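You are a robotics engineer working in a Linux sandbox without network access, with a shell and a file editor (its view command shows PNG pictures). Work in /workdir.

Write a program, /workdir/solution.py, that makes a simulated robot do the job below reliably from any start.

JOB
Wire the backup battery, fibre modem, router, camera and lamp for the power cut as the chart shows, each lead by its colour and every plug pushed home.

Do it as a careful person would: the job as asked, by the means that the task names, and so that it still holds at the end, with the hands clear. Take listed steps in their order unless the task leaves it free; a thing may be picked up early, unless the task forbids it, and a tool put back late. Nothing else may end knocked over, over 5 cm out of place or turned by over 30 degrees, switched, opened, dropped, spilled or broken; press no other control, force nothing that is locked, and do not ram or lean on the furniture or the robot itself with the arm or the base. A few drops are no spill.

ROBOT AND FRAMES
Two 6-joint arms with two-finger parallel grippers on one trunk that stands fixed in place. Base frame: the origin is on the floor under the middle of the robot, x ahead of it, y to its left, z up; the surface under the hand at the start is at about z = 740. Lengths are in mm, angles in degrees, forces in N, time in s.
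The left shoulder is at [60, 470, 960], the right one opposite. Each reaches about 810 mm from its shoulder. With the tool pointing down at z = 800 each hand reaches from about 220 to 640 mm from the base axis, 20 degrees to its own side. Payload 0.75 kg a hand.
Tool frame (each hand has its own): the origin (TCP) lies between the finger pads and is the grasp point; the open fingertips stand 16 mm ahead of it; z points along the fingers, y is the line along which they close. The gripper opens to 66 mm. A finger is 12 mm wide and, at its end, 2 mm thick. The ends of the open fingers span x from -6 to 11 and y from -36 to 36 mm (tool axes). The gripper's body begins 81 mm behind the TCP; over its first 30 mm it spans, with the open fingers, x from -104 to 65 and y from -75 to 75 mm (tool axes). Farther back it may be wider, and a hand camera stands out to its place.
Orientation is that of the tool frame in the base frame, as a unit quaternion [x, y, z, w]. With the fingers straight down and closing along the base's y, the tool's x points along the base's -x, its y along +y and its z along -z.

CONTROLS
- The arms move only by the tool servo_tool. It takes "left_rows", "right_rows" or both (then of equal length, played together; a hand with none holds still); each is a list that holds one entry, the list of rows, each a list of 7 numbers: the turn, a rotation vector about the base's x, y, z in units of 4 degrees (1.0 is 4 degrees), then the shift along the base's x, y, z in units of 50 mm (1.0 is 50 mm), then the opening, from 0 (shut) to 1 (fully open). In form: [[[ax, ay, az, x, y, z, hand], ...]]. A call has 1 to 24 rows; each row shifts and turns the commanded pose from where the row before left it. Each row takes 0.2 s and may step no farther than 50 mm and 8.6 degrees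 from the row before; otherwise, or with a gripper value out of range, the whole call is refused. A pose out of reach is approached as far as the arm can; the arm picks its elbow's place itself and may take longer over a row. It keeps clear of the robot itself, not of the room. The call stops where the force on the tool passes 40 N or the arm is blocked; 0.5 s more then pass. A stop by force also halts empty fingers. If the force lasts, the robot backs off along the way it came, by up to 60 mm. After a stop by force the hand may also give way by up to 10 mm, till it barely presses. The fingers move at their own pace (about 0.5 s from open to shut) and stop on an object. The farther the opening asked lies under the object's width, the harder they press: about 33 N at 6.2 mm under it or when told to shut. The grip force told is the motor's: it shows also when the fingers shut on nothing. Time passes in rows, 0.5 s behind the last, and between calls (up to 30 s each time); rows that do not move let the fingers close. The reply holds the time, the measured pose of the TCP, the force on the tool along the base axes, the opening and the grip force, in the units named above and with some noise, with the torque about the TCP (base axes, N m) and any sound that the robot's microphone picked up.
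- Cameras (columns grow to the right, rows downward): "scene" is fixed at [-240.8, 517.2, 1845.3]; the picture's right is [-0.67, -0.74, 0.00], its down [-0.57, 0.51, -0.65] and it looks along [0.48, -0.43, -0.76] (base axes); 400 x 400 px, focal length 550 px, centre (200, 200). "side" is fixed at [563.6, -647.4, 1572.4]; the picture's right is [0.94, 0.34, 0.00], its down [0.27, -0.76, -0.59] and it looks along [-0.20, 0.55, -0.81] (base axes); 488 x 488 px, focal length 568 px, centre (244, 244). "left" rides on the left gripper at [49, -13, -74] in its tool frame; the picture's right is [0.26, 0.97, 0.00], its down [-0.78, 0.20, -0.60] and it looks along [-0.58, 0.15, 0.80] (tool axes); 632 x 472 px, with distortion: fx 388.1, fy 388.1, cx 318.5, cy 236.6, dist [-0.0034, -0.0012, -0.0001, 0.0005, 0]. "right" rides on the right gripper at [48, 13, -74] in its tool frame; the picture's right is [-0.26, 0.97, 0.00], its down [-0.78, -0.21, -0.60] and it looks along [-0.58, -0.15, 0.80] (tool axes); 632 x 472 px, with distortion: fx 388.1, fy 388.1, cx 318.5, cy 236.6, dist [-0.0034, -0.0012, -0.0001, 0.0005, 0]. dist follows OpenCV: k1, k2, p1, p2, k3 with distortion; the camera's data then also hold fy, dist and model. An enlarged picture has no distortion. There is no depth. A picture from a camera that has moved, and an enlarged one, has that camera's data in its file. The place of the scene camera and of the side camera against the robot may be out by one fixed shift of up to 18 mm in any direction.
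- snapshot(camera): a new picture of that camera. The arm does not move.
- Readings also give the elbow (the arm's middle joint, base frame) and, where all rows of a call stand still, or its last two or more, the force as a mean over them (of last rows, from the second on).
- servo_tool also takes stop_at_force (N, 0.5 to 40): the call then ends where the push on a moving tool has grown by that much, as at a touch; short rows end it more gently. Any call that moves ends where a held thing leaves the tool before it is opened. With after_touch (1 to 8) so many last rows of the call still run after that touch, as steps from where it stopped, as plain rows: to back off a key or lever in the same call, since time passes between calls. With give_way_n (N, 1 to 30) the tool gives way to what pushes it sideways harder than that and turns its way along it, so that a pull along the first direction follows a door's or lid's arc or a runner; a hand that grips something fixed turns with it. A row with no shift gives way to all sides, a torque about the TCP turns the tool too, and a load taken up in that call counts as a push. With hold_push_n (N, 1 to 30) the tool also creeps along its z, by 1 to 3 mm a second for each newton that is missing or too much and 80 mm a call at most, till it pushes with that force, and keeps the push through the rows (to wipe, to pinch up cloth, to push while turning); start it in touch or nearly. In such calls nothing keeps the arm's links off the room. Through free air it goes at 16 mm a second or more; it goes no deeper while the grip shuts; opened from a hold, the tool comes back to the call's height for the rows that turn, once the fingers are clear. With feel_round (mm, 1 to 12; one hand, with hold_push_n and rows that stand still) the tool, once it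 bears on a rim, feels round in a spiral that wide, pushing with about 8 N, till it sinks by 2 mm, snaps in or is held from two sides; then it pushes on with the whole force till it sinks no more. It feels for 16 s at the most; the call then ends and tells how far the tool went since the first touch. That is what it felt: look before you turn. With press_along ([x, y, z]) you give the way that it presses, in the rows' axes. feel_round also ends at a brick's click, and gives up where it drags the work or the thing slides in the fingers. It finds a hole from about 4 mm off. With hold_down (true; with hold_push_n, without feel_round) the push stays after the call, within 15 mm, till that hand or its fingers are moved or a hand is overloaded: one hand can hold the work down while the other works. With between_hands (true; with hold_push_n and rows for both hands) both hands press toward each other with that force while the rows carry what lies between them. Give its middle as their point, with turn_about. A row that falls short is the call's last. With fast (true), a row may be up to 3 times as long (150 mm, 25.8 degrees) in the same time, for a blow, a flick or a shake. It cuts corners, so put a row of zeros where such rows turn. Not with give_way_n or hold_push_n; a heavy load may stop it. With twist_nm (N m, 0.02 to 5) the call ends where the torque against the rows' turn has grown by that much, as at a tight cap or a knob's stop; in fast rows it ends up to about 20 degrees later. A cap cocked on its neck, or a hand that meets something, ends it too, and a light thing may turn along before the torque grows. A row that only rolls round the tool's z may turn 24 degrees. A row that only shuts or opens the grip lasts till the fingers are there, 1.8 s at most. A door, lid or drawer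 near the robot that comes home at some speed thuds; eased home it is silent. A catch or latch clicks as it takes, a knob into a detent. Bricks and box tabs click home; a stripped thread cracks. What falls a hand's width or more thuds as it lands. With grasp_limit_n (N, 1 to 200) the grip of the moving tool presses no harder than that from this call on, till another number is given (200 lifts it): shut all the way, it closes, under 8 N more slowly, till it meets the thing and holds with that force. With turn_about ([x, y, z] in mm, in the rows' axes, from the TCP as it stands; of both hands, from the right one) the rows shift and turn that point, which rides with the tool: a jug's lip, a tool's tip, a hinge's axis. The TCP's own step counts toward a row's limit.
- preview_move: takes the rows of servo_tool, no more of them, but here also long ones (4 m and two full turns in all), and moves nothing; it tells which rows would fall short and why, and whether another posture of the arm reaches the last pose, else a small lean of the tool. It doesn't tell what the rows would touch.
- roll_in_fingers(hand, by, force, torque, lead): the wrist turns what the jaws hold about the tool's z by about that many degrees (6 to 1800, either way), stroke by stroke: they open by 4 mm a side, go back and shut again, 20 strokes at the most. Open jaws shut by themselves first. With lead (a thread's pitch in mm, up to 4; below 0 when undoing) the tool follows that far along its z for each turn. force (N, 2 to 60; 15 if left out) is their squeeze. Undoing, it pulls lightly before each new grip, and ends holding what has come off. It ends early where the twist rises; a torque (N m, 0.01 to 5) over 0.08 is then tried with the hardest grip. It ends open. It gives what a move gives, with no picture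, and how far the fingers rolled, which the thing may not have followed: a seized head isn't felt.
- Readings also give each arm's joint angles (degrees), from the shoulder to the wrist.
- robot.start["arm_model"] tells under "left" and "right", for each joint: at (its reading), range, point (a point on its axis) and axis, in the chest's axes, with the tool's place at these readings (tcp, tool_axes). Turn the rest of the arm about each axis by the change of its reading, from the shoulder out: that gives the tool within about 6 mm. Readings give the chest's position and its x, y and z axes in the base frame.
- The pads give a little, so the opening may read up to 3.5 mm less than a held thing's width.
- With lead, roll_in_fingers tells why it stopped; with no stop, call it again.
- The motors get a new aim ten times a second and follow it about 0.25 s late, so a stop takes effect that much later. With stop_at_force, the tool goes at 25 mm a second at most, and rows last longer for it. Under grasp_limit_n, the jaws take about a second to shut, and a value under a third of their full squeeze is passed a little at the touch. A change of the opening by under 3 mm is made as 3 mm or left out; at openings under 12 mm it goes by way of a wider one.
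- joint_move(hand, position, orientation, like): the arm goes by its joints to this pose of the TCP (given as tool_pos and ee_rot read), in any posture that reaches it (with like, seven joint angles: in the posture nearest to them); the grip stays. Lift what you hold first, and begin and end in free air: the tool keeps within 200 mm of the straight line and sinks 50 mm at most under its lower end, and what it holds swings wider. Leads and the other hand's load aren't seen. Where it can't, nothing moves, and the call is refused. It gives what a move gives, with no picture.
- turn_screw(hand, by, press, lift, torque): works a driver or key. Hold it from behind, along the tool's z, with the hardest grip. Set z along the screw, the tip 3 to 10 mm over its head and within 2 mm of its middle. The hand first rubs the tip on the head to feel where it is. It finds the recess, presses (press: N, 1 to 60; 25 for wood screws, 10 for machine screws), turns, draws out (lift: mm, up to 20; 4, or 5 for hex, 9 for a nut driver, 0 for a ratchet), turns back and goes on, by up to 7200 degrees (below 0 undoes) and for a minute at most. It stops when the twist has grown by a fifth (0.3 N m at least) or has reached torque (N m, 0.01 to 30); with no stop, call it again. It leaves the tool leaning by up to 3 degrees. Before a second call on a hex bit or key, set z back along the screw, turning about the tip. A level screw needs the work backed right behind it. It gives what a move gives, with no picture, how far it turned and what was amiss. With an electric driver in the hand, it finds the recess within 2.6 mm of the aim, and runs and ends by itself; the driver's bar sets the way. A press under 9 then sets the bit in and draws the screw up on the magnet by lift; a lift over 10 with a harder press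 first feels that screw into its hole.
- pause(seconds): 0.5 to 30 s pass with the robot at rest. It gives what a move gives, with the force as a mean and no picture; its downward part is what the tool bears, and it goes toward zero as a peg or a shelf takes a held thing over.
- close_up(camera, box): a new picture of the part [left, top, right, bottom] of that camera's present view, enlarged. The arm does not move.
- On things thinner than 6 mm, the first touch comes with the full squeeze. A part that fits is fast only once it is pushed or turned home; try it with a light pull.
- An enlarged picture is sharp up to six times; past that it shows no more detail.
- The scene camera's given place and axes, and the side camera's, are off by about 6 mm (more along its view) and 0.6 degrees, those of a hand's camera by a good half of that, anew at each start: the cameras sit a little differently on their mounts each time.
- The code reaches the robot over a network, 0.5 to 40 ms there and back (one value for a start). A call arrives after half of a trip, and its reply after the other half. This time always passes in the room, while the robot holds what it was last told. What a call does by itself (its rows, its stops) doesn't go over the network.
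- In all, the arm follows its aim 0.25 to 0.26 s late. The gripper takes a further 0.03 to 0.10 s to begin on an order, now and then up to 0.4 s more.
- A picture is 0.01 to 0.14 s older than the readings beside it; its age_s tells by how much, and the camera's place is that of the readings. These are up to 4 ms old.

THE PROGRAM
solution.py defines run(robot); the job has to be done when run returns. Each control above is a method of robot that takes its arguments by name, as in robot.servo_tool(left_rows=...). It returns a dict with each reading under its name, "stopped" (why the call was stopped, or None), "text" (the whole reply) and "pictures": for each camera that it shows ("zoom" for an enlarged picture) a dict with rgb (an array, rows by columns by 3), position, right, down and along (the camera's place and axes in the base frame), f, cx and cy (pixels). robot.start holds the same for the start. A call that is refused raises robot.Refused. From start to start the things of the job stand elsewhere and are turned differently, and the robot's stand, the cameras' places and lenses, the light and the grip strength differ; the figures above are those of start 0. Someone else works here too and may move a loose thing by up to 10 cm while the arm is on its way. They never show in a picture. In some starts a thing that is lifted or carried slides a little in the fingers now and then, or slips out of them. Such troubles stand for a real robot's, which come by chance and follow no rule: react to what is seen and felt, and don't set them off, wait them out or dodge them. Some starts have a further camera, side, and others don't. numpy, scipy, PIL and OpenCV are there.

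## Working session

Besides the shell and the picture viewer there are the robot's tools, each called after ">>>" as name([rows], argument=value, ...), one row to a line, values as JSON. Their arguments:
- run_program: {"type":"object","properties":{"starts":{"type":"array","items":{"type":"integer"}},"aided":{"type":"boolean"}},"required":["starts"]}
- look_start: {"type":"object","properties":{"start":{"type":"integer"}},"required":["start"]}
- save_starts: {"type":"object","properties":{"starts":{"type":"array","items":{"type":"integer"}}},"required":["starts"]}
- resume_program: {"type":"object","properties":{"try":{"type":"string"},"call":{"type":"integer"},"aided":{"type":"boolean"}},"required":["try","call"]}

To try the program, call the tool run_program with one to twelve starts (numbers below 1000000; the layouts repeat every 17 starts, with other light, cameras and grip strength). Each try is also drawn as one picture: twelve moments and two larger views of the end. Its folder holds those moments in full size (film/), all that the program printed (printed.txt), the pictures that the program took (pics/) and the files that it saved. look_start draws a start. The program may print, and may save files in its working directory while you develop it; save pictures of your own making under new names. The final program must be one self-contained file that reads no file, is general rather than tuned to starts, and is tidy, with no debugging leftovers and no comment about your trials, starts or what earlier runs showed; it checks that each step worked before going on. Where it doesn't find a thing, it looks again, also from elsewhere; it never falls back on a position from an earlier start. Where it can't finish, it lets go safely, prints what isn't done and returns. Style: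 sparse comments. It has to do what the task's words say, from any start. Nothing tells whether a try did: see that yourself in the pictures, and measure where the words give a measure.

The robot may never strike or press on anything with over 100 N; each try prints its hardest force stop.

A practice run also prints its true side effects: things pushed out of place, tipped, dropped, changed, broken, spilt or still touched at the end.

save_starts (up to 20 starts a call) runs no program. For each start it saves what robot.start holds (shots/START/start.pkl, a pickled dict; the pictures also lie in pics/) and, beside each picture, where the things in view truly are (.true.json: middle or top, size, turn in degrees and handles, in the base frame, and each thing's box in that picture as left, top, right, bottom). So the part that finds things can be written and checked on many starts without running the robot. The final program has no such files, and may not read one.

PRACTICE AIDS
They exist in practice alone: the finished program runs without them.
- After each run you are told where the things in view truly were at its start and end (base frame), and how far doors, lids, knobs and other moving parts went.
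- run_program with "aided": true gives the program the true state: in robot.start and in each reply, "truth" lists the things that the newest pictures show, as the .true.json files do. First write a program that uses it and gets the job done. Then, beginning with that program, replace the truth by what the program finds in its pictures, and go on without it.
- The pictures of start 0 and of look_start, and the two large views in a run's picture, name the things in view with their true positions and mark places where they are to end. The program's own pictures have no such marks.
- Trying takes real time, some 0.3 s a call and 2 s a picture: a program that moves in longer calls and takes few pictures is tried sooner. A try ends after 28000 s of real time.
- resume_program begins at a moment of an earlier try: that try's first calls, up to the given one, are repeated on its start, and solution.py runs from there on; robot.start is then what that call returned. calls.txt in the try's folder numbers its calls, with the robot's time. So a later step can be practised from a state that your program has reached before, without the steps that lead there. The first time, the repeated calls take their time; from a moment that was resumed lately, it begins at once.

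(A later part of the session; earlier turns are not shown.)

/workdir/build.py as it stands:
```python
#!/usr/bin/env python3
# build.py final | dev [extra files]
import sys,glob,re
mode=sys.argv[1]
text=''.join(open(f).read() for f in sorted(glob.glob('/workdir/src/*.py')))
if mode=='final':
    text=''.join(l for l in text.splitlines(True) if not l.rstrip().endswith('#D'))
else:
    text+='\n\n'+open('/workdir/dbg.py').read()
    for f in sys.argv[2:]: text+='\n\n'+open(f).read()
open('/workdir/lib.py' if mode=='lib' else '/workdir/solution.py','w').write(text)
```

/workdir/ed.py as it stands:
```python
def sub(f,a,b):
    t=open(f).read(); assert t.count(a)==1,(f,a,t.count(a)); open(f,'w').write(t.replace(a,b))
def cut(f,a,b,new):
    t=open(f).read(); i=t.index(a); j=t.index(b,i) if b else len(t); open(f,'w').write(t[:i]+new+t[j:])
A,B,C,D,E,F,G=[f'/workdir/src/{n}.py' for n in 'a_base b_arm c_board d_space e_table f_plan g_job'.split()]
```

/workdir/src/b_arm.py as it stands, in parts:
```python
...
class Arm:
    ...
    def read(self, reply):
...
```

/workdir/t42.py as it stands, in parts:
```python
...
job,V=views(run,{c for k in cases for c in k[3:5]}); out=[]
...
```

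```bash
cd /workdir && sed -n 271,483p src/g_job.py; cat dbg.py; cat exp/full.py; cat t42.py
```

```text
    def line_up(self, plan, in_hand):
        """Brings a held plug before its socket and measures both. Returns the socket's pose and the plug's in the hand."""
        arm, mouth = plan.arm, self.board.mouth(plan.socket)
        self.travel(arm, gate_pose(arm, mouth, in_hand), step=25)
        held = plan.plug._replace(pose=arm.tool() @ in_hand)
        view = arm.zoom(np.vstack([held.pose(corners((-36, 10, -12, 12, -9, 9))), mouth(corners((0, 0, -14, 14, -10, 12)))]))
        held = fit_held(view, held)
        print('   held', round(held.score, 2), in_hand.local(view.tool.local(held.pose.p)), np.degrees(turn_between(np.eye(3), in_hand.R.T @ view.tool.R.T @ held.pose.R)))  #D
        in_hand = view.tool.inverse() @ held.pose
        if held.score < .2 or arm.width < 5 or clearance(self.board, mouth @ in_hand.inverse(), arm.width) < -1:
            raise Trouble(f'the {held.colour} plug has slipped')
        place = match_socket(view, plan.socket, mouth, 3)
        print('   socket', None if place is None else mouth.local(place), arm.width)  #D
        return mouth if place is None else Pose(place, mouth.R), in_hand

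    def approach(self, plan, mouth, in_hand):
        """Steers a held plug's tip into the socket's mouth. Returns by how much the command leads the joints in free air."""
        arm, length, axis = plan.arm, KINDS[plan.socket.kind].tip[0], mouth.R[:, 0]
        tip, home = in_hand([length, 0, 0]), mouth @ in_hand.inverse()
        for _ in range(3):
            arm.move(home.shifted(-axis * (length + 45)), step=20)
            arm.move(home.shifted(-axis * (length + 22)), step=10)
            error = arm.glide(tip, mouth.p, axis, (15, 10, 7, 4.8, 3.2, 1.7))
            print('   settled', error, mouth.local(arm.tool()(tip)), np.degrees(turn_between(home.R, arm.tool().R)))  #D
            if error < .9:
                break
        lead = arm.command - arm.q
        arm.glide(tip, mouth.p, axis, (0, -1.5, -3))
        return lead

    def press(self, plan, mouth, in_hand, lead, force, capped=True):
        """Presses a held plug along its socket's axis, or pulls if the force is negative. Returns how deep its tip is."""
        arm, axis = plan.arm, mouth.R[:, 0]
        tip = in_hand([KINDS[plan.socket.kind].tip[0], 0, 0])
        ahead = mouth.local(arm.tool()(in_hand.p))[0] + np.sign(force)
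        command = arm.joints_for((mouth @ in_hand.inverse()).shifted(axis * ahead)) + lead + arm.bend(tip, axis, force, capped)
        arm.send([(arm.command + command) / 2, command, command] if capped else [command, arm.command])
        print('   push', force, mouth.local(arm.tool()(tip)), np.degrees(turn_between(mouth.R, (arm.tool() @ in_hand).R)), arm.force, arm.width)  #D
        return mouth.local(arm.tool()(tip))[0]

    def push_home(self, plan, mouth, in_hand, lead):
        """Pushes harder and harder till the plug is heard to snap in, then eases off. Tells whether it did."""
        arm, length = plan.arm, KINDS[plan.socket.kind].tip[0]
        arm.heard_snap = False
        try:
            for force in PUSH_FORCES:
                depth = self.press(plan, mouth, in_hand, lead, force)
                on_rim = force >= 12 and depth < .17 * length
                if arm.heard_snap or on_rim or depth > length + 3 or np.linalg.norm(arm.force) > 35:
                    break
            for more in (12, 22):
                if not arm.heard_snap and .4 * length < depth < length + 3:
                    depth = self.press(plan, mouth, in_hand, lead, force + more, capped=False)
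        except Trouble as trouble:
            print(trouble)
        self.press(plan, mouth, in_hand, lead, 0)
        return arm.heard_snap

    def pull_out(self, plan, mouth, in_hand):
        """Pulls harder and harder till the held plug is clear of its socket."""
        for force in range(4, 46, 3):
            if self.press(plan, mouth, in_hand, plan.arm.sag, -force) < -2:
                plan.arm.heard_pop = False
                return plan.arm.move((mouth @ in_hand.inverse()).shifted(mouth.R[:, 0] * -55), step=15)
        raise Trouble(f'the {plan.plug.colour} plug does not come out')

    def plug_in(self, plan, in_hand):
        """Lines a plug up and pushes it home; after each miss it is measured anew and aimed a little differently."""
        for shift in AIM_SHIFTS:
            mouth, in_hand = self.line_up(plan, in_hand)
            mouth = mouth.shifted(mouth.R @ [0, *shift])
            checkpoint(self, plan=plan, mouth=mouth, in_hand=in_hand)  #D
            self.unchecked += [plan.socket] * (plan.socket not in self.unchecked)
            if self.push_home(plan, mouth, in_hand, self.approach(plan, mouth, in_hand)):
                self.board.filled.add(plan.socket)
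                return self.let_go(plan.arm)
            self.pull_out(plan, mouth, in_hand)
        raise Trouble(f'the {plan.plug.colour} plug does not go in')

    def grip_in_socket(self, plan):
        self.use(plan.arm)
        self.board.filled.discard(plan.socket)
        self.unchecked.append(plan.socket)
        plan.arm.opening = opening_for(plan.plug.kind, plan.hold)
        self.travel(plan.arm, backed_off(grasp_pose(plan.plug, plan.hold), 35))
        return self.close_on(plan)

    def reseat(self, plug, socket):
        """Takes hold of a plug that is only part way in and pushes it on, or else plugs it in anew."""
        self.plan = plan = cheapest(self.planner.regrips(plug, socket))
        if plan is None:
            raise Trouble(f'there is no room to take the {plug.colour} plug')
        mouth, in_hand = self.board.mouth(socket), self.grip_in_socket(plan)
        if self.push_home(plan, mouth, in_hand, plan.arm.sag):
            self.board.filled.add(socket)
            return self.let_go(plan.arm)
        self.pull_out(plan, mouth, in_hand)
        self.plug_in(plan, in_hand)

    def plug_at(self, socket):
        """The plug in a socket as seen from above, or None if there is none."""
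        mouth, shares = self.board.mouth(socket), []
        guesses = [Plug(0, socket.colour, socket.kind, mouth.varied(np.r_[-out, -yaw / 9, 0, 0, 0, yaw]))
                   for out, yaw in ((0, 0), (6, 0), (0, 12), (0, -12))]
        top = strip(mouth.shifted(UP * KINDS[socket.kind].body[2] / 3), (-12, -2), (.5, 3))
        for yaw, pitch in ((0, -10), (30, 0), (-30, 0)):
            station = self.viewpoint(mouth([-12, 0, 0]), 150, self.arms, yaw, pitch)
            view = self.look_from(station, mouth(corners((-42, 12, -16, 16, -10, 10))))
            plug = guesses[0]
            for guess in guesses:
                if plug.score < .7:
                    plug = max(plug, fit_plug([view], guess, SEATED_SPREAD, (5, 3, 1.5, .8)), key=lambda fit: fit.score)
            if plug.score > .35:
                return plug
            shares.append((colourfulness(view.sample(view.rgb, top), socket.colour, view.wood) > 0).mean())
            print('   share', shares[-1])  #D
        return guesses[0] if np.median(shares) > .7 else None

    def check(self, socket):
        """Looks whether a socket's plug is home, and pushes it on if it stands out."""
        plug = self.plug_at(socket)
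        print('   gap', plug and -self.board.mouth(socket).local(plug.pose.p)[0], socket.device, socket.label, plug and round(plug.pose.yaw - self.board.pose.yaw))  #D
        if plug is None:
            self.board.filled.discard(socket)
        elif self.board.mouth(socket).local(plug.pose.p)[0] < -HOME_GAP:
            self.reseat(plug, socket)
        else:
            self.board.filled.add(socket)

    def take(self):
        """Takes hold of the planned plug, on the table or in its socket. Returns its pose in the tool's frame."""
        if self.plan.socket in self.board.filled:
            print('PLAN', self.robot.calls, self.plan.socket, round(self.plan.cost), self.plan.arm.side, tuple(self.plan.hold), 'UNPLUG', self.board.pose.local(self.plan.spot.p), self.board.pose.local(self.plan.foot.p))  #D
            in_hand = self.grip_in_socket(self.plan)
            self.pull_out(self.plan, self.board.mouth(self.plan.socket), in_hand)
            return in_hand
        above, plug = self.inspect(self.plan)
        for _ in range(3):
            self.revise(plug)
            plug = self.hover(self.plan, above)
            if abs(folded(plug.roll - self.plan.plug.roll)) < ASKEW:
                return self.pick(self.plan._replace(plug=plug))
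        raise Trouble(f'it is not clear how the {plug.colour} plug lies')

    def next_step(self):
        """Maps the table, then takes one plug to its socket, or it or its whole lead to a better place."""
        self.survey(SURVEY_SHIFTS[self.fruitless % len(SURVEY_SHIFTS)])
        checkpoint(self)  #D
        self.fruitless += 1
        self.plan = self.planner.next_plan()
        if self.plan is None:
            raise Trouble('no loose plug can be taken')
        in_hand, self.fruitless = self.take(), 0
        plan, colour = self.plan, self.plan.plug.colour
        if plan.foot:
            self.lay_out(plan, in_hand)
            self.lay_down(plan)
            self.planner.on_top, self.planner.strikes[colour] = colour, 0
        elif plan.spot:
            self.lay_down(plan)
        else:
            self.carry(plan, in_hand)
            self.planner.on_top = colour
            self.plug_in(plan, in_hand)
            self.planner.strikes[colour] = 0

    def wire(self):
        """Works till every plug has been seen at home with nothing touched since, or till no more headway is made."""
        for _ in range(5 * MOST_STEPS):
            complete = len(self.board.filled) == len(SOCKETS)
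            weary = self.fruitless > 15 or self.planner.steps.total() >= MOST_STEPS
            if self.touched and (complete or weary or self.fruitless > 3 or any(arm.heard_pop for arm in self.arms)):
                self.unchecked = [socket for socket in SOCKETS[::self.active.sign] if socket in self.board.filled | {*self.unchecked}]
                self.touched = False
                for arm in self.arms:
                    arm.heard_pop = False
            if not self.unchecked and (complete or weary):
                return
            try:
                self.free_hand()
                self.plan = None
                if self.unchecked:
                    self.check(self.unchecked.pop(0))
                else:
                    self.next_step()
            except (Trouble, self.robot.Refused) as trouble:
                print('TROUBLE', self.robot.calls, end=' ')  #D
                print(trouble)
                self.planner.setbacks += [self.plan] if self.plan else []

    def finish(self):
        for step in (self.free_hand, lambda: self.park(self.active)):
            try:
                step()
            except (Trouble, self.robot.Refused) as trouble:
                print(trouble)
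        for socket in SOCKETS:
            if socket not in self.board.filled or socket in self.unchecked:
                print(f'not done: the {socket.colour} plug for {socket.device} {socket.label}')


def run(robot):
    job = Job(robot)
    try:
        for arm in job.arms:
            job.calibrate(arm)
    except (Trouble, robot.Refused) as trouble:
        print(f'nothing is wired: {trouble}')
        return
    pickle.dump(dict(state=job.board.state, errors=[a.errors for a in job.arms]), open('cal.pkl', 'wb'))  #D
    job.wire()
    job.finish()
import pickle, time, os, sys
np.set_printoptions(precision=2, suppress=True, linewidth=190)
LOG = []
CALL_CAP = 2400


def note(arm, reply):
    extra = [l for l in reply['text'].split('\n') if not l.startswith(('left_', 'right_', 'chest', 'clock', 'stops so far')) and 'joints allow' not in l]
    if extra or reply['stopped']:
        print('  NOTE', getattr(arm.robot, 'calls', 0), reply['clock'], reply['stopped'], extra)
    LOG.append(('move', getattr(arm.robot, 'calls', 0), arm.side, arm.command.copy(), arm.q.copy(), arm.sag.copy(), arm.force.copy(), arm.width))


class Recorder:
    def __init__(self, robot):
        self.inner, self.start, self.calls, self.record, self.truth = robot, robot.start, 0, [], robot.start.get('truth')
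        self.Refused = robot.Refused

    def __getattr__(self, name):
        if name.startswith('__') or name == 'inner':
        def call(**kw):
            self.calls += 1
            if self.calls > CALL_CAP: raise RuntimeError('call cap')
            reply = getattr(self.inner, name)(**kw)
            light = dict(reply)
            if 'pictures' in light:
                light['pictures'] = {k: dict({a: b for a, b in v.items() if a != 'rgb'}, png=cv2.imencode('.png', np.ascontiguousarray(v['rgb']), [cv2.IMWRITE_PNG_COMPRESSION, 1])[1]) for k, v in reply['pictures'].items()}
            if reply.get('truth'):
                self.truth = reply['truth']
            self.record.append((self.calls, name, kw, light))
            return reply
        return call

    def save(self):
        pickle.dump(dict(start=self.start, record=self.record, log=LOG), open('log.pkl', 'wb'))
        ims = [im for f in FITS for im in f]
        for k in range(0, len(ims), 16):
            page = (ims[k:k + 16] + [np.zeros_like(ims[0])] * 16)[:16]
            cv2.imwrite(f'fits{k // 16}.jpg', np.vstack([np.hstack(page[i:i + 4]) for i in range(0, 16, 4)]))


FITS = []


def show_fit(views, plug, change, edges):
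    print(f'   fit {views[-1].call} v{len(views)} {plug.colour} {plug.kind} {plug.score:.2f}', change, round(plug.roll))
    ims = []
    for v, e in zip(views, edges):
        P = plug.pose @ Pose(np.zeros(3), heading(0, 0, plug.roll)); pts, n, scale = outline(v, P, plug.kind); u = v.pixels(P(pts)); c = v.pixels(plug.pose([-13, 0, 0]))
        k = 7 / scale; M = np.array([[-k, 0, 160 + k * c[0]], [0, -k, 140 + k * c[1]]])
        im = cv2.warpAffine((255 * (v.rgb / 255.) ** .7).astype('u1')[..., ::-1].copy(), M, (320, 280), flags=cv2.INTER_LINEAR)
        for p in u @ M[:, :2].T + M[:, 2]: cv2.circle(im, tuple((p * 8).astype(int)), 5, (255, 0, 255), -1, cv2.LINE_AA, 3)
        for p in e[2] @ M[:, :2].T + M[:, 2]: cv2.circle(im, tuple((p * 8).astype(int)), 5, (255, 255, 0), -1, cv2.LINE_AA, 3)
        cv2.putText(im, f'{v.call} {plug.kind} {plug.score:.2f}', (3, 14), 0, .5, (255, 255, 255)); ims.append(im)
    FITS.append(ims)


def checkpoint(job, **more):
    robot = job.robot
    views, job.board.sightings, fit = job.board.sightings, [], job.board.__dict__.pop('fit', None)
    job.__dict__.pop('views', None)
    state = dict(job={k: v for k, v in job.__dict__.items() if k not in ('robot', 'arms', 'board', 'planner')}, state=job.board.state, more=more, filled=job.board.filled,
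                 planner=dict(labels=job.planner.labels, setbacks=job.planner.setbacks, steps=dict(job.planner.steps), strikes=dict(job.planner.strikes), on_top=job.planner.on_top),
                 arms=[{k: v for k, v in a.__dict__.items() if k != 'robot'} for a in job.arms])
    job.board.sightings = views
    pickle.dump(flatten(state, job), open(f'ck{robot.calls}.pkl', 'wb')); print('CHECKPOINT', robot.calls)


def flatten(x, job):
    if isinstance(x, Pose): return ('@Pose', x.p, x.R)
    if isinstance(x, Arm): return ('@Arm', job.arms.index(x))
    if hasattr(x, '_fields'): return ('@' + type(x).__name__, *[flatten(v, job) for v in x])
    if isinstance(x, dict): return ('@dict', [(flatten(k, job), flatten(v, job)) for k, v in x.items()])
    if isinstance(x, set): return ('@set', [flatten(v, job) for v in x])
    if isinstance(x, (list, tuple)): return type(x)(flatten(v, job) for v in x)
    return x


def unflatten(x, job):
    if isinstance(x, tuple) and x and isinstance(x[0], str) and x[0].startswith('@'):
        if x[0] == '@Arm': return job.arms[x[1]]
        if x[0] == '@dict': return {unflatten(k, job): unflatten(v, job) for k, v in x[1]}
        if x[0] == '@set': return {unflatten(v, job) for v in x[1]}
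        return globals()[x[0][1:]](*[unflatten(v, job) for v in x[1:]])
    if isinstance(x, str): return x.removesuffix(' on edge')
    if isinstance(x, (list, tuple)): return type(x)(unflatten(v, job) for v in x)
    return x


def restore(robot, run, call):
    start = robot.start
    robot.start = pickle.load(open(f'/workdir/runs/{run}/log.pkl', 'rb'))['start']
    job = Job(robot); robot.calls = call
    state = unflatten(pickle.load(open(f'/workdir/runs/{run}/ck{call}.pkl', 'rb')), job)
    job.__dict__.update(state['job']); job.board.set_state(state['state'])
    for a, d in zip(job.arms, state['arms']): a.__dict__.update(d)
    job.board.filled = state.get('filled', job.board.filled)
    if 'planner' in state:
        job.planner.__dict__.update(state['planner']); job.planner.steps, job.planner.strikes = Counter(job.planner.steps), Counter(job.planner.strikes)
    else:
        job.planner.labels = job.__dict__.pop('labels')[12:, :910]
    return job, state['more']


PAL = np.array([(0, 255, 255), (0, 0, 255), (0, 0, 0), (255, 80, 0), (255, 255, 255), (0, 200, 0), (90, 90, 90), (40, 70, 110), (60, 100, 150)], 'u1')


def show_map(job):
    im = PAL[job.planner.labels][::-1, ::-1].copy(); cv2.putText(im, str(job.robot.calls), (3, 280), 0, .6, (255, 255, 255))
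    cv2.imwrite(f'map{job.robot.calls:04d}.png', im)
plain_run = run


def run(robot):
    import traceback
    robot = Recorder(robot); t = time.time()
    sys.stdout = open('dbg.txt', 'w', buffering=1)
    try:
        plain_run(robot)
    except Exception:
        print(traceback.format_exc())
    finally:
        print('time', time.time() - t, robot.calls); robot.save(); sys.stdout.flush()


plain_calibrate = Job.calibrate


def calibrate_and_chart(job, arm):
    plain_calibrate(job, arm)
    if arm.side == 'left':
        job.travel(arm, Pose([300, 130, 930], hand_axes(-10, 25)))
        cv2.imwrite('chart.png', arm.zoom(job.board.pose([[150, -150, 130], [150, 150, 330], [150, 150, 130], [150, -150, 330]])).rgb[..., ::-1])


Job.calibrate = calibrate_and_chart
from off import *
import re
lib.show_fit=lambda *a:None
def views(run,want):
    L=pickle.load(open(f'runs/{run}/log.pkl','rb')); base=run if os.path.exists(f'runs/{run}/cal.pkl') else '029_start39'
    job=Job(FR(L['start'] if base==run else pickle.load(open(f'runs/{base}/log.pkl','rb'))['start']))
    C=pickle.load(open(f'runs/{base}/cal.pkl','rb')); job.board.set_state(C['state'])
    for a,e in zip(job.arms,C['errors']): a.set_errors(e)
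    V={}
    for n,name,kw,r in L['record']:
        if n in want:
            for a in job.arms: a.read(r)
            a=job.arms[kw['camera']=='right']; p=dict(r['pictures']['zoom']); p['rgb']=cv2.imdecode(p['png'],1); V[n]=View(a,p)
    return job,V
run=sys.argv[1]; lines=open(f'runs/{run}/dbg.txt').read().split('\n'); cases=[]
for i,l in enumerate(lines):
    m=re.match(r"PLAN (\d+) Socket.*kind='([\w-]+)', colour='(\w+)'",l)
    if not m or 'UNPLUG' in l or m[2]=='barrel': continue
    nxt=lines[i+1].split()
    if not nxt or nxt[0]!='fit' or nxt[2]!='v2': continue
    g=[x for x in lines[i+1:i+8] if x.startswith('   grip')]; prev=[]; j=i-1
    while lines[j].startswith('   fit'): w=lines[j].replace(' on edge','E').split(); prev.append((float(w[5]),int(w[1]))); j-=1
    if prev: cases.append((int(m[1]),m[2],m[3],max(prev)[1],int(nxt[1]),float(g[0].split()[1]) if g else -1))
cases=cases[::int(sys.argv[2])]
job,V=views(run,{c for k in cases for c in k[3:5]}); out=[]
for n,kind,colour,a,c,w in cases:
    above,close=V[a],V[c]; found=find_plugs(label_table(above,job.board,2.5),colour,job.board)
    if not found: continue
    tip=close.tool(FINGERTIP); guess=resting(min(found,key=lambda p:np.linalg.norm(p.pose.p-tip)),kind=kind)
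    p1=fit_plug([above],guess,LYING_SPREAD,(6,4,2.5,1.5,.8)); s=f'{n}{colour[0]} g{w}:'
    for roll in (0,90,40,-40):
        f=fit_plug([close],resting(p1,roll=roll),np.array([2,2,2,4 if roll==0 else 12,5,4]),(4,2.5,1.5,.8))
        s+=f' {f.score*100:.0f}/{folded(roll+np.degrees(np.arctan2(*f.pose.R[2,1:]))):.0f}'
    out.append(s)
print(run,' | '.join(out))
```

```bash
cd /workdir && python3 - <<'E'
from ed import *
sub('t42.py',"""        if n in want:
            for a in job.arms: a.read(r)
""","""        if 'left_tool_pos' in r and (n+1 in want or n in want or n+2 in want):
            for a in job.arms: a.read(r)
        if n in want:
""")
E
./build.py lib; cat off.py; ls runs | tail -22; time timeout 500 python3 t42.py 029_start39 1
```

```text
from lib import *
import lib
class FR:
    def __init__(s,st): s.start=st
def load(run,cal=True):
    """job and all views of a run by call number"""
    L=pickle.load(open(f'runs/{run}/log.pkl','rb')); job=Job(FR(L['start']))
    if cal:
        C=pickle.load(open(f'runs/{run}/cal.pkl','rb')); job.board.set_state(C['state'])
        for a,e in zip(job.arms,C['errors']): a.set_errors(e)
    V={}
    import glob
    files=sorted(f for f in glob.glob(f'runs/{run}/pics/*.png') if not os.path.basename(f).startswith('000'))
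    for n,name,kw,r in L['record']:
        if 'left_tool_pos' in r:
            for a in job.arms: a.read(r)
        if name in('snapshot','close_up') and kw['camera'] in('left','right'):
            a=job.arms[kw['camera']=='right']; key='zoom' if name=='close_up' else a.side
            p=dict(r['pictures'][key]); p['rgb']=cv2.imdecode(p['png'],1) if 'png' in p else cv2.imread(files.pop(0))[...,::-1]
            V[n]=View(a,p); V[n].call=n; V[n].width=a.width; V[n].truth=r.get('truth')
    return job,V,L
021_start33
021_start35
021_start37
022_start24
023_start24
024_start28
025_start34
025_start36
025_start38
025_start45
025_start46
025_start47
026_start47
027_start47
028_start47
029_start39
029_start40
029_start41
029_start42
029_start43
029_start44
030_start39
029_start39 93w g2.8: 58/1 8/-90 13/39 5/-41 | 140w g11.9: 97/1 54/-68 65/52 34/-42 | 198w g15.7: 100/-0 13/-88 29/36 43/-29 | 285y g12.9: 96/0 82/77 80/7 28/-50 | 333y g12.9: 95/-1 67/77 28/37 32/-50 | 377y g12.9: 96/0 52/-89 38/41 36/-50 | 441y g12.9: 99/6 55/-83 33/46 29/-36 | 527y g12.9: 97/10 56/-80 31/39 33/-42 | 770g g11.9: 100/-1 79/-65 74/52 84/-11 | 817g g15.7: 100/0 23/81 41/49 25/-42 | 864g g15.7: 100/0 18/-82 47/46 29/-46 | 921g g11.9: 99/1 62/-67 65/49 31/-40 | 1116b g10.8: 38/3 100/-89 23/51 22/-35 | 1157b g1.8: 47/0 76/-88 21/39 21/-35 | 1197b g-1: 31/-2 67/83 34/35 44/-44 | 1217b g-1: 71/-7 82/81 39/42 35/-39 | 1237b g-1: 31/-2 57/82 32/36 45/-43 | 1259b g-1: 61/8 97/-82 29/36 30/-34 | 1303b g1.4: 24/-1 76/81 44/41 43/-38 | 1350b g10.8: 51/-2 99/90 33/44 33/-39 | 1389b g10.8: 52/-2 100/89 30/44 25/-45 | 1427b g12.9: 100/-0 72/76 32/40 32/-41 | 1487b g10.8: 51/-0 100/89 30/43 26/-38 | 1525b g10.8: 54/-1 100/89 29/34 29/-38 | 1563b g10.8: 64/-6 100/90 27/37 31/-28 | 1655b g10.8: 39/-0 100/-90 29/43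 28/-43 | 1692b g10.8: 39/-0 100/90 29/44 29/-40 | 1729b g10.8: 43/1 100/-89 30/43 30/-37 | 1766b g10.8: 47/-0 89/89 32/39 29/-42 | 1804b g10.8: 50/0 100/89 29/44 25/-41 | 1842b g10.8: 50/0 100/-90 31/40 29/-36 | 1880b g10.8: 50/-0 99/90 27/40 30/-38 | 1918b g10.8: 50/0 100/-89 29/44 26/-40 | 1956b g10.8: 50/-1 100/89 28/38 29/-39 | 1994b g10.8: 50/-0 100/90 28/39 28/-38 | 2032b g10.8: 48/-1 93/-90 36/42 36/-30 | 2071b g-1: 29/-6 84/79 29/37 48/-24 | 2091b g10.8: 40/-3 100/90 21/36 26/-42 | 2128b g10.8: 40/7 100/-89 31/46 28/-34 | 2165b g10.8: 39/1 100/-90 29/41 30/-39 | 2202b g10.8: 44/2 100/-89 29/46 28/-36 | 2239b g-1: 41/0 100/-90 31/45 27/-41 | 2259b g-1: 50/1 42/-77 100/61 63/-21 | 2279b g5.9: 43/4 46/-79 100/61 68/-31 | 2325b g12.9: 100/-1 71/76 68/11 28/-39 | 2389b g10.5: 69/-1 91/-90 58/65 63/-15
real	0m34.156s
user	0m34.142s
sys	0m0.327s
```

```bash
cd /workdir && for r in 029_start40 029_start41 029_start42 029_start43 029_start44 025_start47 025_start34 025_start36; do timeout 200 python3 t42.py $r 1; done 2>&1 | cut -c1-900
```

```text
029_start40 86w g16.0: 100/-0 58/-69 63/19 58/-35 | 133w g16.0: 100/1 14/-84 45/46 30/-38 | 191w g11.7: 100/-0 53/-78 61/48 70/-14 | 314y g5.5: 90/1 75/-89 65/39 67/-42 | 361y g12.9: 97/0 77/76 36/39 42/-53 | 420y g12.9: 67/-8 52/-89 50/22 55/-55 | 501y g12.9: 100/-0 73/78 32/37 34/-41 | 722g g16.0: 100/-1 67/-62 50/43 38/-39 | 770g g16.0: 61/1 13/-85 41/36 39/-41 | 829g g12.1: 100/0 42/-72 42/46 27/-42 | 873g g11.7: 100/0 42/-73 39/45 29/-40 | 937b g12.9: 91/0 79/-79 37/50 40/-29 | 983b g12.9: 100/0 74/78 65/15 55/-62 | 1044b g12.9: 100/0 70/-79 53/61 64/-17
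029_start41 84y g12.8: 95/-0 68/79 34/39 35/-52 | 141y g12.8: 97/0 68/79 30/35 38/-42 | 358w g16.0: 61/1 8/-84 36/42 27/-41 | 407w g16.0: 100/1 19/-84 44/42 63/-17 | 466w g12.0: 100/1 73/-63 60/51 71/-13 | 526g g5.7: 93/1 20/-86 49/47 29/-44 | 574g g16.0: 91/4 33/87 46/38 44/-46 | 631g g12.0: 100/1 20/-86 50/51 27/-39 | 891b g12.8: 100/0 70/-77 52/61 62/-17 | 950b g12.8: 100/-0 81/75 39/39 36/-41
029_start42 85y g12.9: 100/1 71/80 30/36 57/-66 | 145y g12.9: 97/-0 68/78 38/45 42/-41 | 205w g15.9: 100/1 20/-84 50/42 61/-16 | 262w g11.8: 100/0 72/-63 59/49 69/-14 | 649g g11.8: 100/1 33/87 49/54 34/-39 | 696g g15.9: 100/-0 69/-59 55/47 70/-57 | 743g g15.9: 100/1 19/-82 47/45 51/-57 | 804g g11.8: 100/0 40/-89 45/50 27/-38 | 866b g12.9: 100/0 85/75 35/40 35/-39 | 922b g12.9: 88/-0 82/-79 59/41 59/-38 | 959b g12.9: 99/0 70/-77 23/38 26/-41
029_start43 85y g12.7: 100/-0 71/78 30/44 28/-44 | 144y g13.0: 97/1 76/80 67/13 58/-65 | 399w g15.9: 100/0 18/-85 44/44 31/-42 | 447w g11.7: 100/0 51/-66 47/50 67/-16 | 503w g15.9: 100/0 16/-82 36/42 27/-39 | 727g g11.7: 96/0 81/-64 59/51 81/-12 | 774g g15.9: 100/-0 17/-87 43/41 27/-40 | 822g g15.9: 100/0 20/-83 42/44 29/-39 | 879g g11.7: 99/1 41/-87 37/48 27/-37 | 937b g12.7: 100/-0 69/79 33/36 34/-40 | 994b g13.0: 100/0 72/-78 32/48 29/-41
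029_start44 87w g11.8: 84/0 42/84 61/51 34/-38 | 145w g16.6: 100/-1 61/-69 67/19 59/-35 | 182w g16.0: 100/0 37/90 42/43 30/-42 | 247y g12.8: 98/-0 66/79 34/39 39/-49 | 308y g12.8: 84/-0 60/78 39/27 44/-55 | 569g g15.8: 100/0 17/-87 45/44 27/-42 | 626g g12.0: 100/1 41/-72 42/44 54/-23 | 887b g12.8: 100/0 73/-78 32/44 64/-15 | 946b g12.8: 100/-0 61/-79 47/59 45/-21
025_start47 86w g0.0: 100/3 60/-81 32/37 67/-39 | 116w g2.7: 100/1 37/-87 40/37 56/-46 | 171w g-1: 26/-1 100/90 27/42 22/-44 | 222w g7.8: 36/-1 80/-89 25/46 22/-42 | 260w g-1: 32/0 92/-90 35/49 30/-35 | 358w g7.8: 33/-2 100/-89 26/40 26/-40 | 488w g8.9: 43/4 63/-75 51/54 29/-33 | 597w g-1: 18/-1 100/-90 21/49 14/-43 | 624w g7.8: 24/-0 100/-90 25/51 23/-34 | 734w g-1: 31/-1 84/88 45/56 22/-41 | 934y g13.0: 100/0 67/78 33/41 27/-38 | 983y g13.0: 99/-0 77/78 31/36 37/-51 | 1044y g12.7: 89/-0 68/78 33/37 36/-38 | 1104g g15.9: 61/1 28/-82 42/46 34/-34 | 1145g g15.9: 100/0 36/-90 43/43 35/-33 | 1193g g15.9: 69/1 17/-83 48/41 44/-51 | 1253g g11.9: 100/0 62/-67 60/44 51/-22 | 1312b g5.7: 100/-0 73/-82 50/46 49/-31 | 1358b g13.0: 100/0 68/-78 51/59 62/-19 | 1453b g13.0: 100/-0 73/-79 53/60 61/-19 | 1632w g15.9: 100/-1 67/-58 59/44 69/-56 | 1680w g15.9: 86/0 17/-84 40/41 31/-35 | 1738w g11.9: 88/0
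025_start34 84y g12.7: 97/-0 70/78 35/41 35/-43 | 146y g13.0: 97/0 72/78 35/40 37/-42 | 204w g15.8: 100/0 20/-84 42/49 30/-47 | 275w g5.3: 99/-0 53/78 52/35 54/-44 | 313w g12.0: 100/1 45/-67 52/51 33/-40 | 793g g11.8: 100/1 35/90 41/53 28/-41 | 852g g15.8: 100/1 20/-82 42/43 27/-42 | 909b g12.7: 100/-0 73/77 31/35 33/-40 | 966b g12.7: 100/1 70/-77 27/45 28/-42 | 1302w g5.8: 100/1 54/-67 29/41 55/-34
025_start36 86w g3.0: 100/1 54/-67 68/25 54/-30 | 134w g11.9: 98/-1 31/82 59/54 36/-42 | 190w g15.8: 86/1 33/-75 46/49 29/-39 | 233w g15.8: 96/1 36/-79 49/48 31/-39 | 325y g12.9: 100/1 82/80 76/13 63/-65 | 372y g12.9: 96/1 69/80 29/37 49/-59 | 429y g12.9: 100/0 73/79 63/16 36/-51 | 496g g15.8: 79/2 25/83 41/42 51/-30 | 544g g15.8: 100/1 26/82 43/48 28/-39 | 603g g11.9: 100/0 28/82 52/47 28/-41 | 663b g1.7: 74/2 68/86 87/43 93/-38 | 756g g11.9: 100/0 31/82 46/52 30/-44 | 813b g10.9: 44/-1 97/-88 29/34 29/-51 | 845b g10.9: 64/-1 100/-90 40/40 41/-37 | 875b g10.6: 49/-7 99/89 41/33 45/-44 | 906b g10.9: 56/-1 100/-90 26/39 27/-36 | 986b g2.3: 59/-2 89/-88 25/40 27/-39 | 1035b g12.9: 100/-2 72/-77 33/43 29/-42 | 1093b g12.9: 85/2 79/-79 72/61 77/-17 | 1131b g12.9: 70/-3 51/72 54/18 50/-60
```

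```bash
cd /workdir && sed -n '1,140p' runs/030_start39/dbg.txt | cut -c1-200 | grep -v NOTE | head -120
```

```text
resumed 029_start39 1348
CHECKPOINT 1363
   lead blue 0 [(0.88, 'network', -221.0, 336.0, 89), (0.89, 'network', -219.0, -135.0, -49)]
   fit 1366 v1 blue network 0.52 [-0.79  0.26 -0.03 -1.21 -0.08 -1.2 ] 0
   fit 1366 v1 blue network 0.89 [-1.95 -0.11  0.74  1.15 -0.24 -1.09] 90
PLAN 1366 Socket(device='CAMERA', label='LAN', y=23, kind='network', colour='blue') 46 right (30, -10, 40, 0.3, 0, 3) [-190. -280.    6.]
   ROLL -89 -45
TROUBLE 1367 the right arm was held up: out of reach
   resync [ 0.19  1.54 -3.34 -1.68  0.41  0.49] [ 0.01 -0.23 -0.79  0.21  0.26  0.11] [-0.01  0.83 -0.11 -0.21 -0.26 -0.11]
CHECKPOINT 1384
   lead blue 1 [(0.87, 'network', -222.0, 339.0, 89), (0.82, 'network', -220.0, -133.0, -49)]
   fit 1387 v1 blue network 0.72 [-1.22  0.34  0.64 -3.37 -0.37 -0.43] 0
   fit 1387 v1 blue network 0.73 [-0.27 -1.67  0.7  -3.35 -0.28 -0.42] 0
PLAN 1387 Socket(device='ROUTER', label='LAN', y=-46, kind='network', colour='blue') 22 left (16, 25, 0, 0.7, 0, 6) None
   fit 1389 v2 blue network 0.22 [-0.41 -0.19  1.65  0.89 -1.71 -0.25] -3
   fit 1389 v2 blue network 0.46 [-0.19 -0.79  0.86 -5.37 -0.73 -1.04] 90
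   fit 1389 v2 blue network 0.50 [ -0.84  -0.55   0.57 -17.91  -0.95  -0.49] 40
   fit 1389 v2 blue network 0.44 [ -0.4   -0.47  -0.65 -14.22  -0.19  -0.52] -40
PLAN 1389 Socket(device='ROUTER', label='LAN', y=-46, kind='network', colour='blue') 32 left (30, -10, 30, 0.3, 0, 6) [-190.  300.    6.]
   ROLL 85 -45
   fit 1391 v2 blue network 0.70 [-1.05  0.55  0.52 -8.2   2.52  1.07] 85
   fit 1391 v2 blue network 0.70 [-0.42  0.5   2.59 -1.76  1.54  0.93] 0
   fit 1391 v2 blue network 0.45 [-0.84 -0.35  0.67 16.92 -2.48 -1.35] 40
   fit 1391 v2 blue network 0.48 [-0.52 -0.34  0.65 18.47 -2.22 -1.26] -40
   at grasp [-0.27 -0.11 -2.76] [ 0.31 -0.08  0.13]
   grip 13.3 6
TROUBLE 1399 the fingers did not shut on the sides of the blue plug
CHECKPOINT 1416
   lead blue 2 [(0.78, 'network', -215.0, 340.0, 89), (0.88, 'network', -218.0, -133.0, -49)]
   fit 1418 v1 blue network 0.51 [-0.08  0.78 -0.15 -0.52 -0.09 -1.33] 0
   fit 1418 v1 blue network 0.86 [-0.94  0.45  0.35  1.45 -0.4  -1.32] 90
PLAN 1418 Socket(device='CAMERA', label='LAN', y=23, kind='network', colour='blue') 59 right (30, -10, 40, 0.3, 0, 3) [-190. -280.    6.]
   ROLL -89 -45
   fit 1420 v2 blue network 0.69 [ 0.46 -0.24 -1.46  0.62 -0.56  0.22] -89
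   fit 1420 v2 blue network 0.42 [-0.1   0.32 -0.33 -0.95  0.19  0.22] 0
   fit 1420 v2 blue network 0.44 [-0.19 -1.03 -1.3  15.49 -3.74 -1.53] 40
   fit 1420 v2 blue network 0.45 [-0.1  -1.02 -1.3  16.67 -3.56 -1.46] -40
   at grasp [ 1.92  7.75 -0.04] [ 2.3  -1.67  0.38]
   grip 4.5 6
   plug at [-219.64 -133.21    6.09] in hand [-27.97  -0.     7.52]
CHECKPOINT 1453
   lead blue 3 [(0.92, 'network', -240.0, 208.0, 83), (0.87, 'network', -192.0, -290.0, -43)]
   fit 1456 v1 blue network 0.73 [ 0.68  1.08 -0.56  0.72 -0.44  3.75] 0
   fit 1456 v1 blue network 0.73 [ 0.68  1.08 -0.56  0.72 -0.44  3.75] 0
PLAN 1456 Socket(device='CAMERA', label='LAN', y=23, kind='network', colour='blue') 55 right (12, 30, 0, 0.7, 0, 6) [-197.38   32.76    6.  ] [-190. -420.    6.] LAY
   fit 1458 v2 blue network 0.37 [-0.82  0.31  2.17 -1.79 -1.42  0.49] 1
   fit 1458 v2 blue network 0.82 [-0.71 -0.54  0.53  0.51 -4.75  1.59] 90
PLAN 1458 Socket(device='CAMERA', label='LAN', y=23, kind='network', colour='blue') 52 right (30, -10, 40, 0.3, 0, 3) [-190. -320.    6.]
   ROLL -90 -45
   fit 1461 v2 blue network 0.56 [ 0.07  0.11 -0.62  1.5   2.32 -1.25] -90
   fit 1461 v2 blue network 0.49 [ 0.42  0.66  0.45 -1.16  3.54 -1.2 ] 0
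   fit 1461 v2 blue network 0.71 [-0.46 -0.08 -1.26 28.5   2.1  -1.9 ] 40
PLAN 1461 Socket(device='CAMERA', label='LAN', y=23, kind='network', colour='blue') 39 right (30, -10, 20, 0.3, 0, 6) [-190. -320.    6.]
   ROLL 69 -45
   fit 1463 v2 blue network 0.57 [-0.41  0.4   2.06  1.18 -5.49  1.19] 69
   fit 1463 v2 blue network 0.50 [ 0.82  0.89  1.38  1.14 -0.41  0.61] 0
   fit 1463 v2 blue network 0.73 [ 0.6   0.12 -0.15  2.24  1.12  0.24] 90
TROUBLE 1463 it is not clear how the blue plug lies
CHECKPOINT 1478
   lead blue 4 [(0.78, 'network', -240.0, 211.0, 83), (0.79, 'network', -194.0, -288.0, -37)]
   fit 1481 v1 blue network 0.48 [-0.06  1.55 -0.   -0.46 -0.11  3.69] 0
   fit 1481 v1 blue network 0.83 [-0.97  1.12  0.48  1.46 -0.91  3.9 ] 90
PLAN 1481 Socket(device='CAMERA', label='LAN', y=23, kind='network', colour='blue') 62 right (30, -10, 40, 0.3, 0, 3) [-190. -320.    6.]
   ROLL -89 -45
   fit 1484 v2 blue network 0.68 [ 0.2  -0.1  -0.61  0.31  0.48 -0.09] -89
   fit 1484 v2 blue network 0.58 [ 0.66  0.49  0.29 -0.6  -0.42  0.29] 0
   fit 1484 v2 blue network 0.38 [-0.38 -1.35 -0.03 14.27 -2.01  0.08] 40
   fit 1484 v2 blue network 0.46 [-0.21 -1.16 -0.26 17.42 -6.   -1.68] -40
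   at grasp [-1.67  6.03 -0.87] [ 1.95 -1.83 -0.34]
   grip 8.4 6
TROUBLE 1492 the fingers did not shut on the sides of the blue plug
CHECKPOINT 1510
   lead blue 5 [(0.89, 'network', -239.0, 210.0, 83), (0.86, 'network', -187.0, -280.0, -37)]
   fit 1513 v1 blue network 0.49 [-0.4   1.82  0.02 -0.13  0.05  4.07] 0
   fit 1513 v1 blue network 0.90 [-1.28  1.4   0.47  1.49 -0.8   4.35] 90
PLAN 1513 Socket(device='CAMERA', label='LAN', y=23, kind='network', colour='blue') 66 right (30, 10, 40, 0.3, 0, 3) [-190. -320.    6.]
   ROLL -89 -45
   fit 1515 v2 blue network 0.69 [ 0.43 -0.16 -0.92  0.4  -2.23  0.28] -89
   fit 1515 v2 blue network 0.40 [0.59 0.31 0.44 1.34 2.65 2.3 ] 0
   fit 1515 v2 blue network 0.40 [-0.21 -1.15 -0.08 10.4  -6.31 -1.84] 40
   fit 1515 v2 blue network 0.44 [-0.09 -1.15 -0.1  11.77 -6.19 -1.74] -40
   at grasp [ 0.23 -0.19 -3.01] [0.11 0.01 0.18]
   grip 5.2 6
   plug at [-186.64 -281.48    7.18] in hand [-26.64  -0.    18.94]
TROUBLE 1525 the right arm was held up: stopped in row 15 (right hand): the held thing left the tool; the commanded pose is now the measured one
   resync [ 0.07 -0.08 -1.36 -0.48  0.64 -0.13] [ 0.03 -0.52 -0.61  0.09 -0.1   0.02] [-0.03  1.12 -0.29 -0.09  0.1  -0.02]
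CHECKPOINT 1543
   lead blue 6 [(0.93, 'network', -247.0, 199.0, 89), (0.86, 'network', -142.0, -247.0, -13)]
   fit 1545 v1 blue network 0.81 [-0.11 -0.09  0.4  -0.15 -0.59 -0.81] 0
PLAN 1545 Socket(device='ROUTER', label='LAN', y=-46, kind='network', colour='blue') 70 left (12, 30, 0, 0.7, 0, 6) [-219.62 -137.24    6.  ] [-190.  360.    6.] LAY
   fit 1547 v2 blue network 0.82 [-0.58 -0.3   1.82  0.12 -2.29 -0.83] 0
   at grasp [-0.11  0.19 -1.25] [-0.4  -0.11 -0.69]
   grip 12.9 14
   plug at [-244.29  200.77    8.79] in hand [-8.26 -0.   20.62]
   dangle [-190.  201.  170.] 62 20 (0, 0, 0, 0)
   dangle [-190.  201.  423.] 18 45 (0, 0, 0, 0)
   dangle [-190.  201.  563.] -18 60 (0, 0, 0, 0)
   dangle [-190.  360.  564.] -90 70 (30, 0, 0, 0)
   dangle [-192.  329.  504.] -90 70 (0, 0, 0, 0)
   dangle [-201.  181.  447.] -90 55 (0, 0, 0, 0)
   dangle [-209.   43.  345.] -90 40 (0, 0, 0, 0)
   dangle [-215.  -60.  211.] -90 22 (0, 0, 0, 0)
CHECKPOINT 1589
   lead blue 0 [(0.79, 'network', -180.0, 340.0, 95), (0.83, 'network', -236.0, -144.0, -73)]
   fit 1592 v1 blue network 0.47 [-0.46 -1.31  0.01  0.18 -0.12 -3.26] 0
   fit 1592 v1 blue network 0.78 [-1.27 -0.82  0.23 -1.58 -0.25 -3.44] 90
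   fit 1592 v1 blue network 0.47 [ 1.7  -0.62  0.23 -0.07 -0.22  2.65] 0
   fit 1592 v1 blue network 0.79 [ 0.84 -0.21  0.46 -1.47 -0.33  2.51] 90
PLAN 1592 Socket(device='ROUTER', label='LAN', y=-46, kind='network', colour='blue') 51 left (30, -10, 40, 0.3, 0, 3) [-190.  300.    6.]
   ROLL 88 -45
   fit 1594 v2 blue network 0.45 [ 0.01 -0.04  0.19  0.1  -1.04 -0.14] 88
   fit 1594 v2 blue network 0.41 [-1.08 -0.28  0.69  2.04  1.48 -1.6 ] 0
   fit 1594 v2 blue network 0.37 [-0.61 -1.11 -1.46 -7.26  0.78 -1.61] 40
   fit 1594 v2 blue network 0.28 [ 0.28  1.68 -1.84 -5.04 -2.08  0.07] -40
   at grasp [ 2.79  1.09 -8.31] [-1.23 -1.    0.27]
   grip 0.0 6
TROUBLE 1602 the fingers did not shut on the sides of the blue plug
CHECKPOINT 1619
   lead blue 1 [(0.92, 'network', -210.0, 344.0, 95)]
   fit 1622 v1 blue network 0.49 [ 1.8  -0.91  0.18  0.05 -0.19  0.05] 0
```

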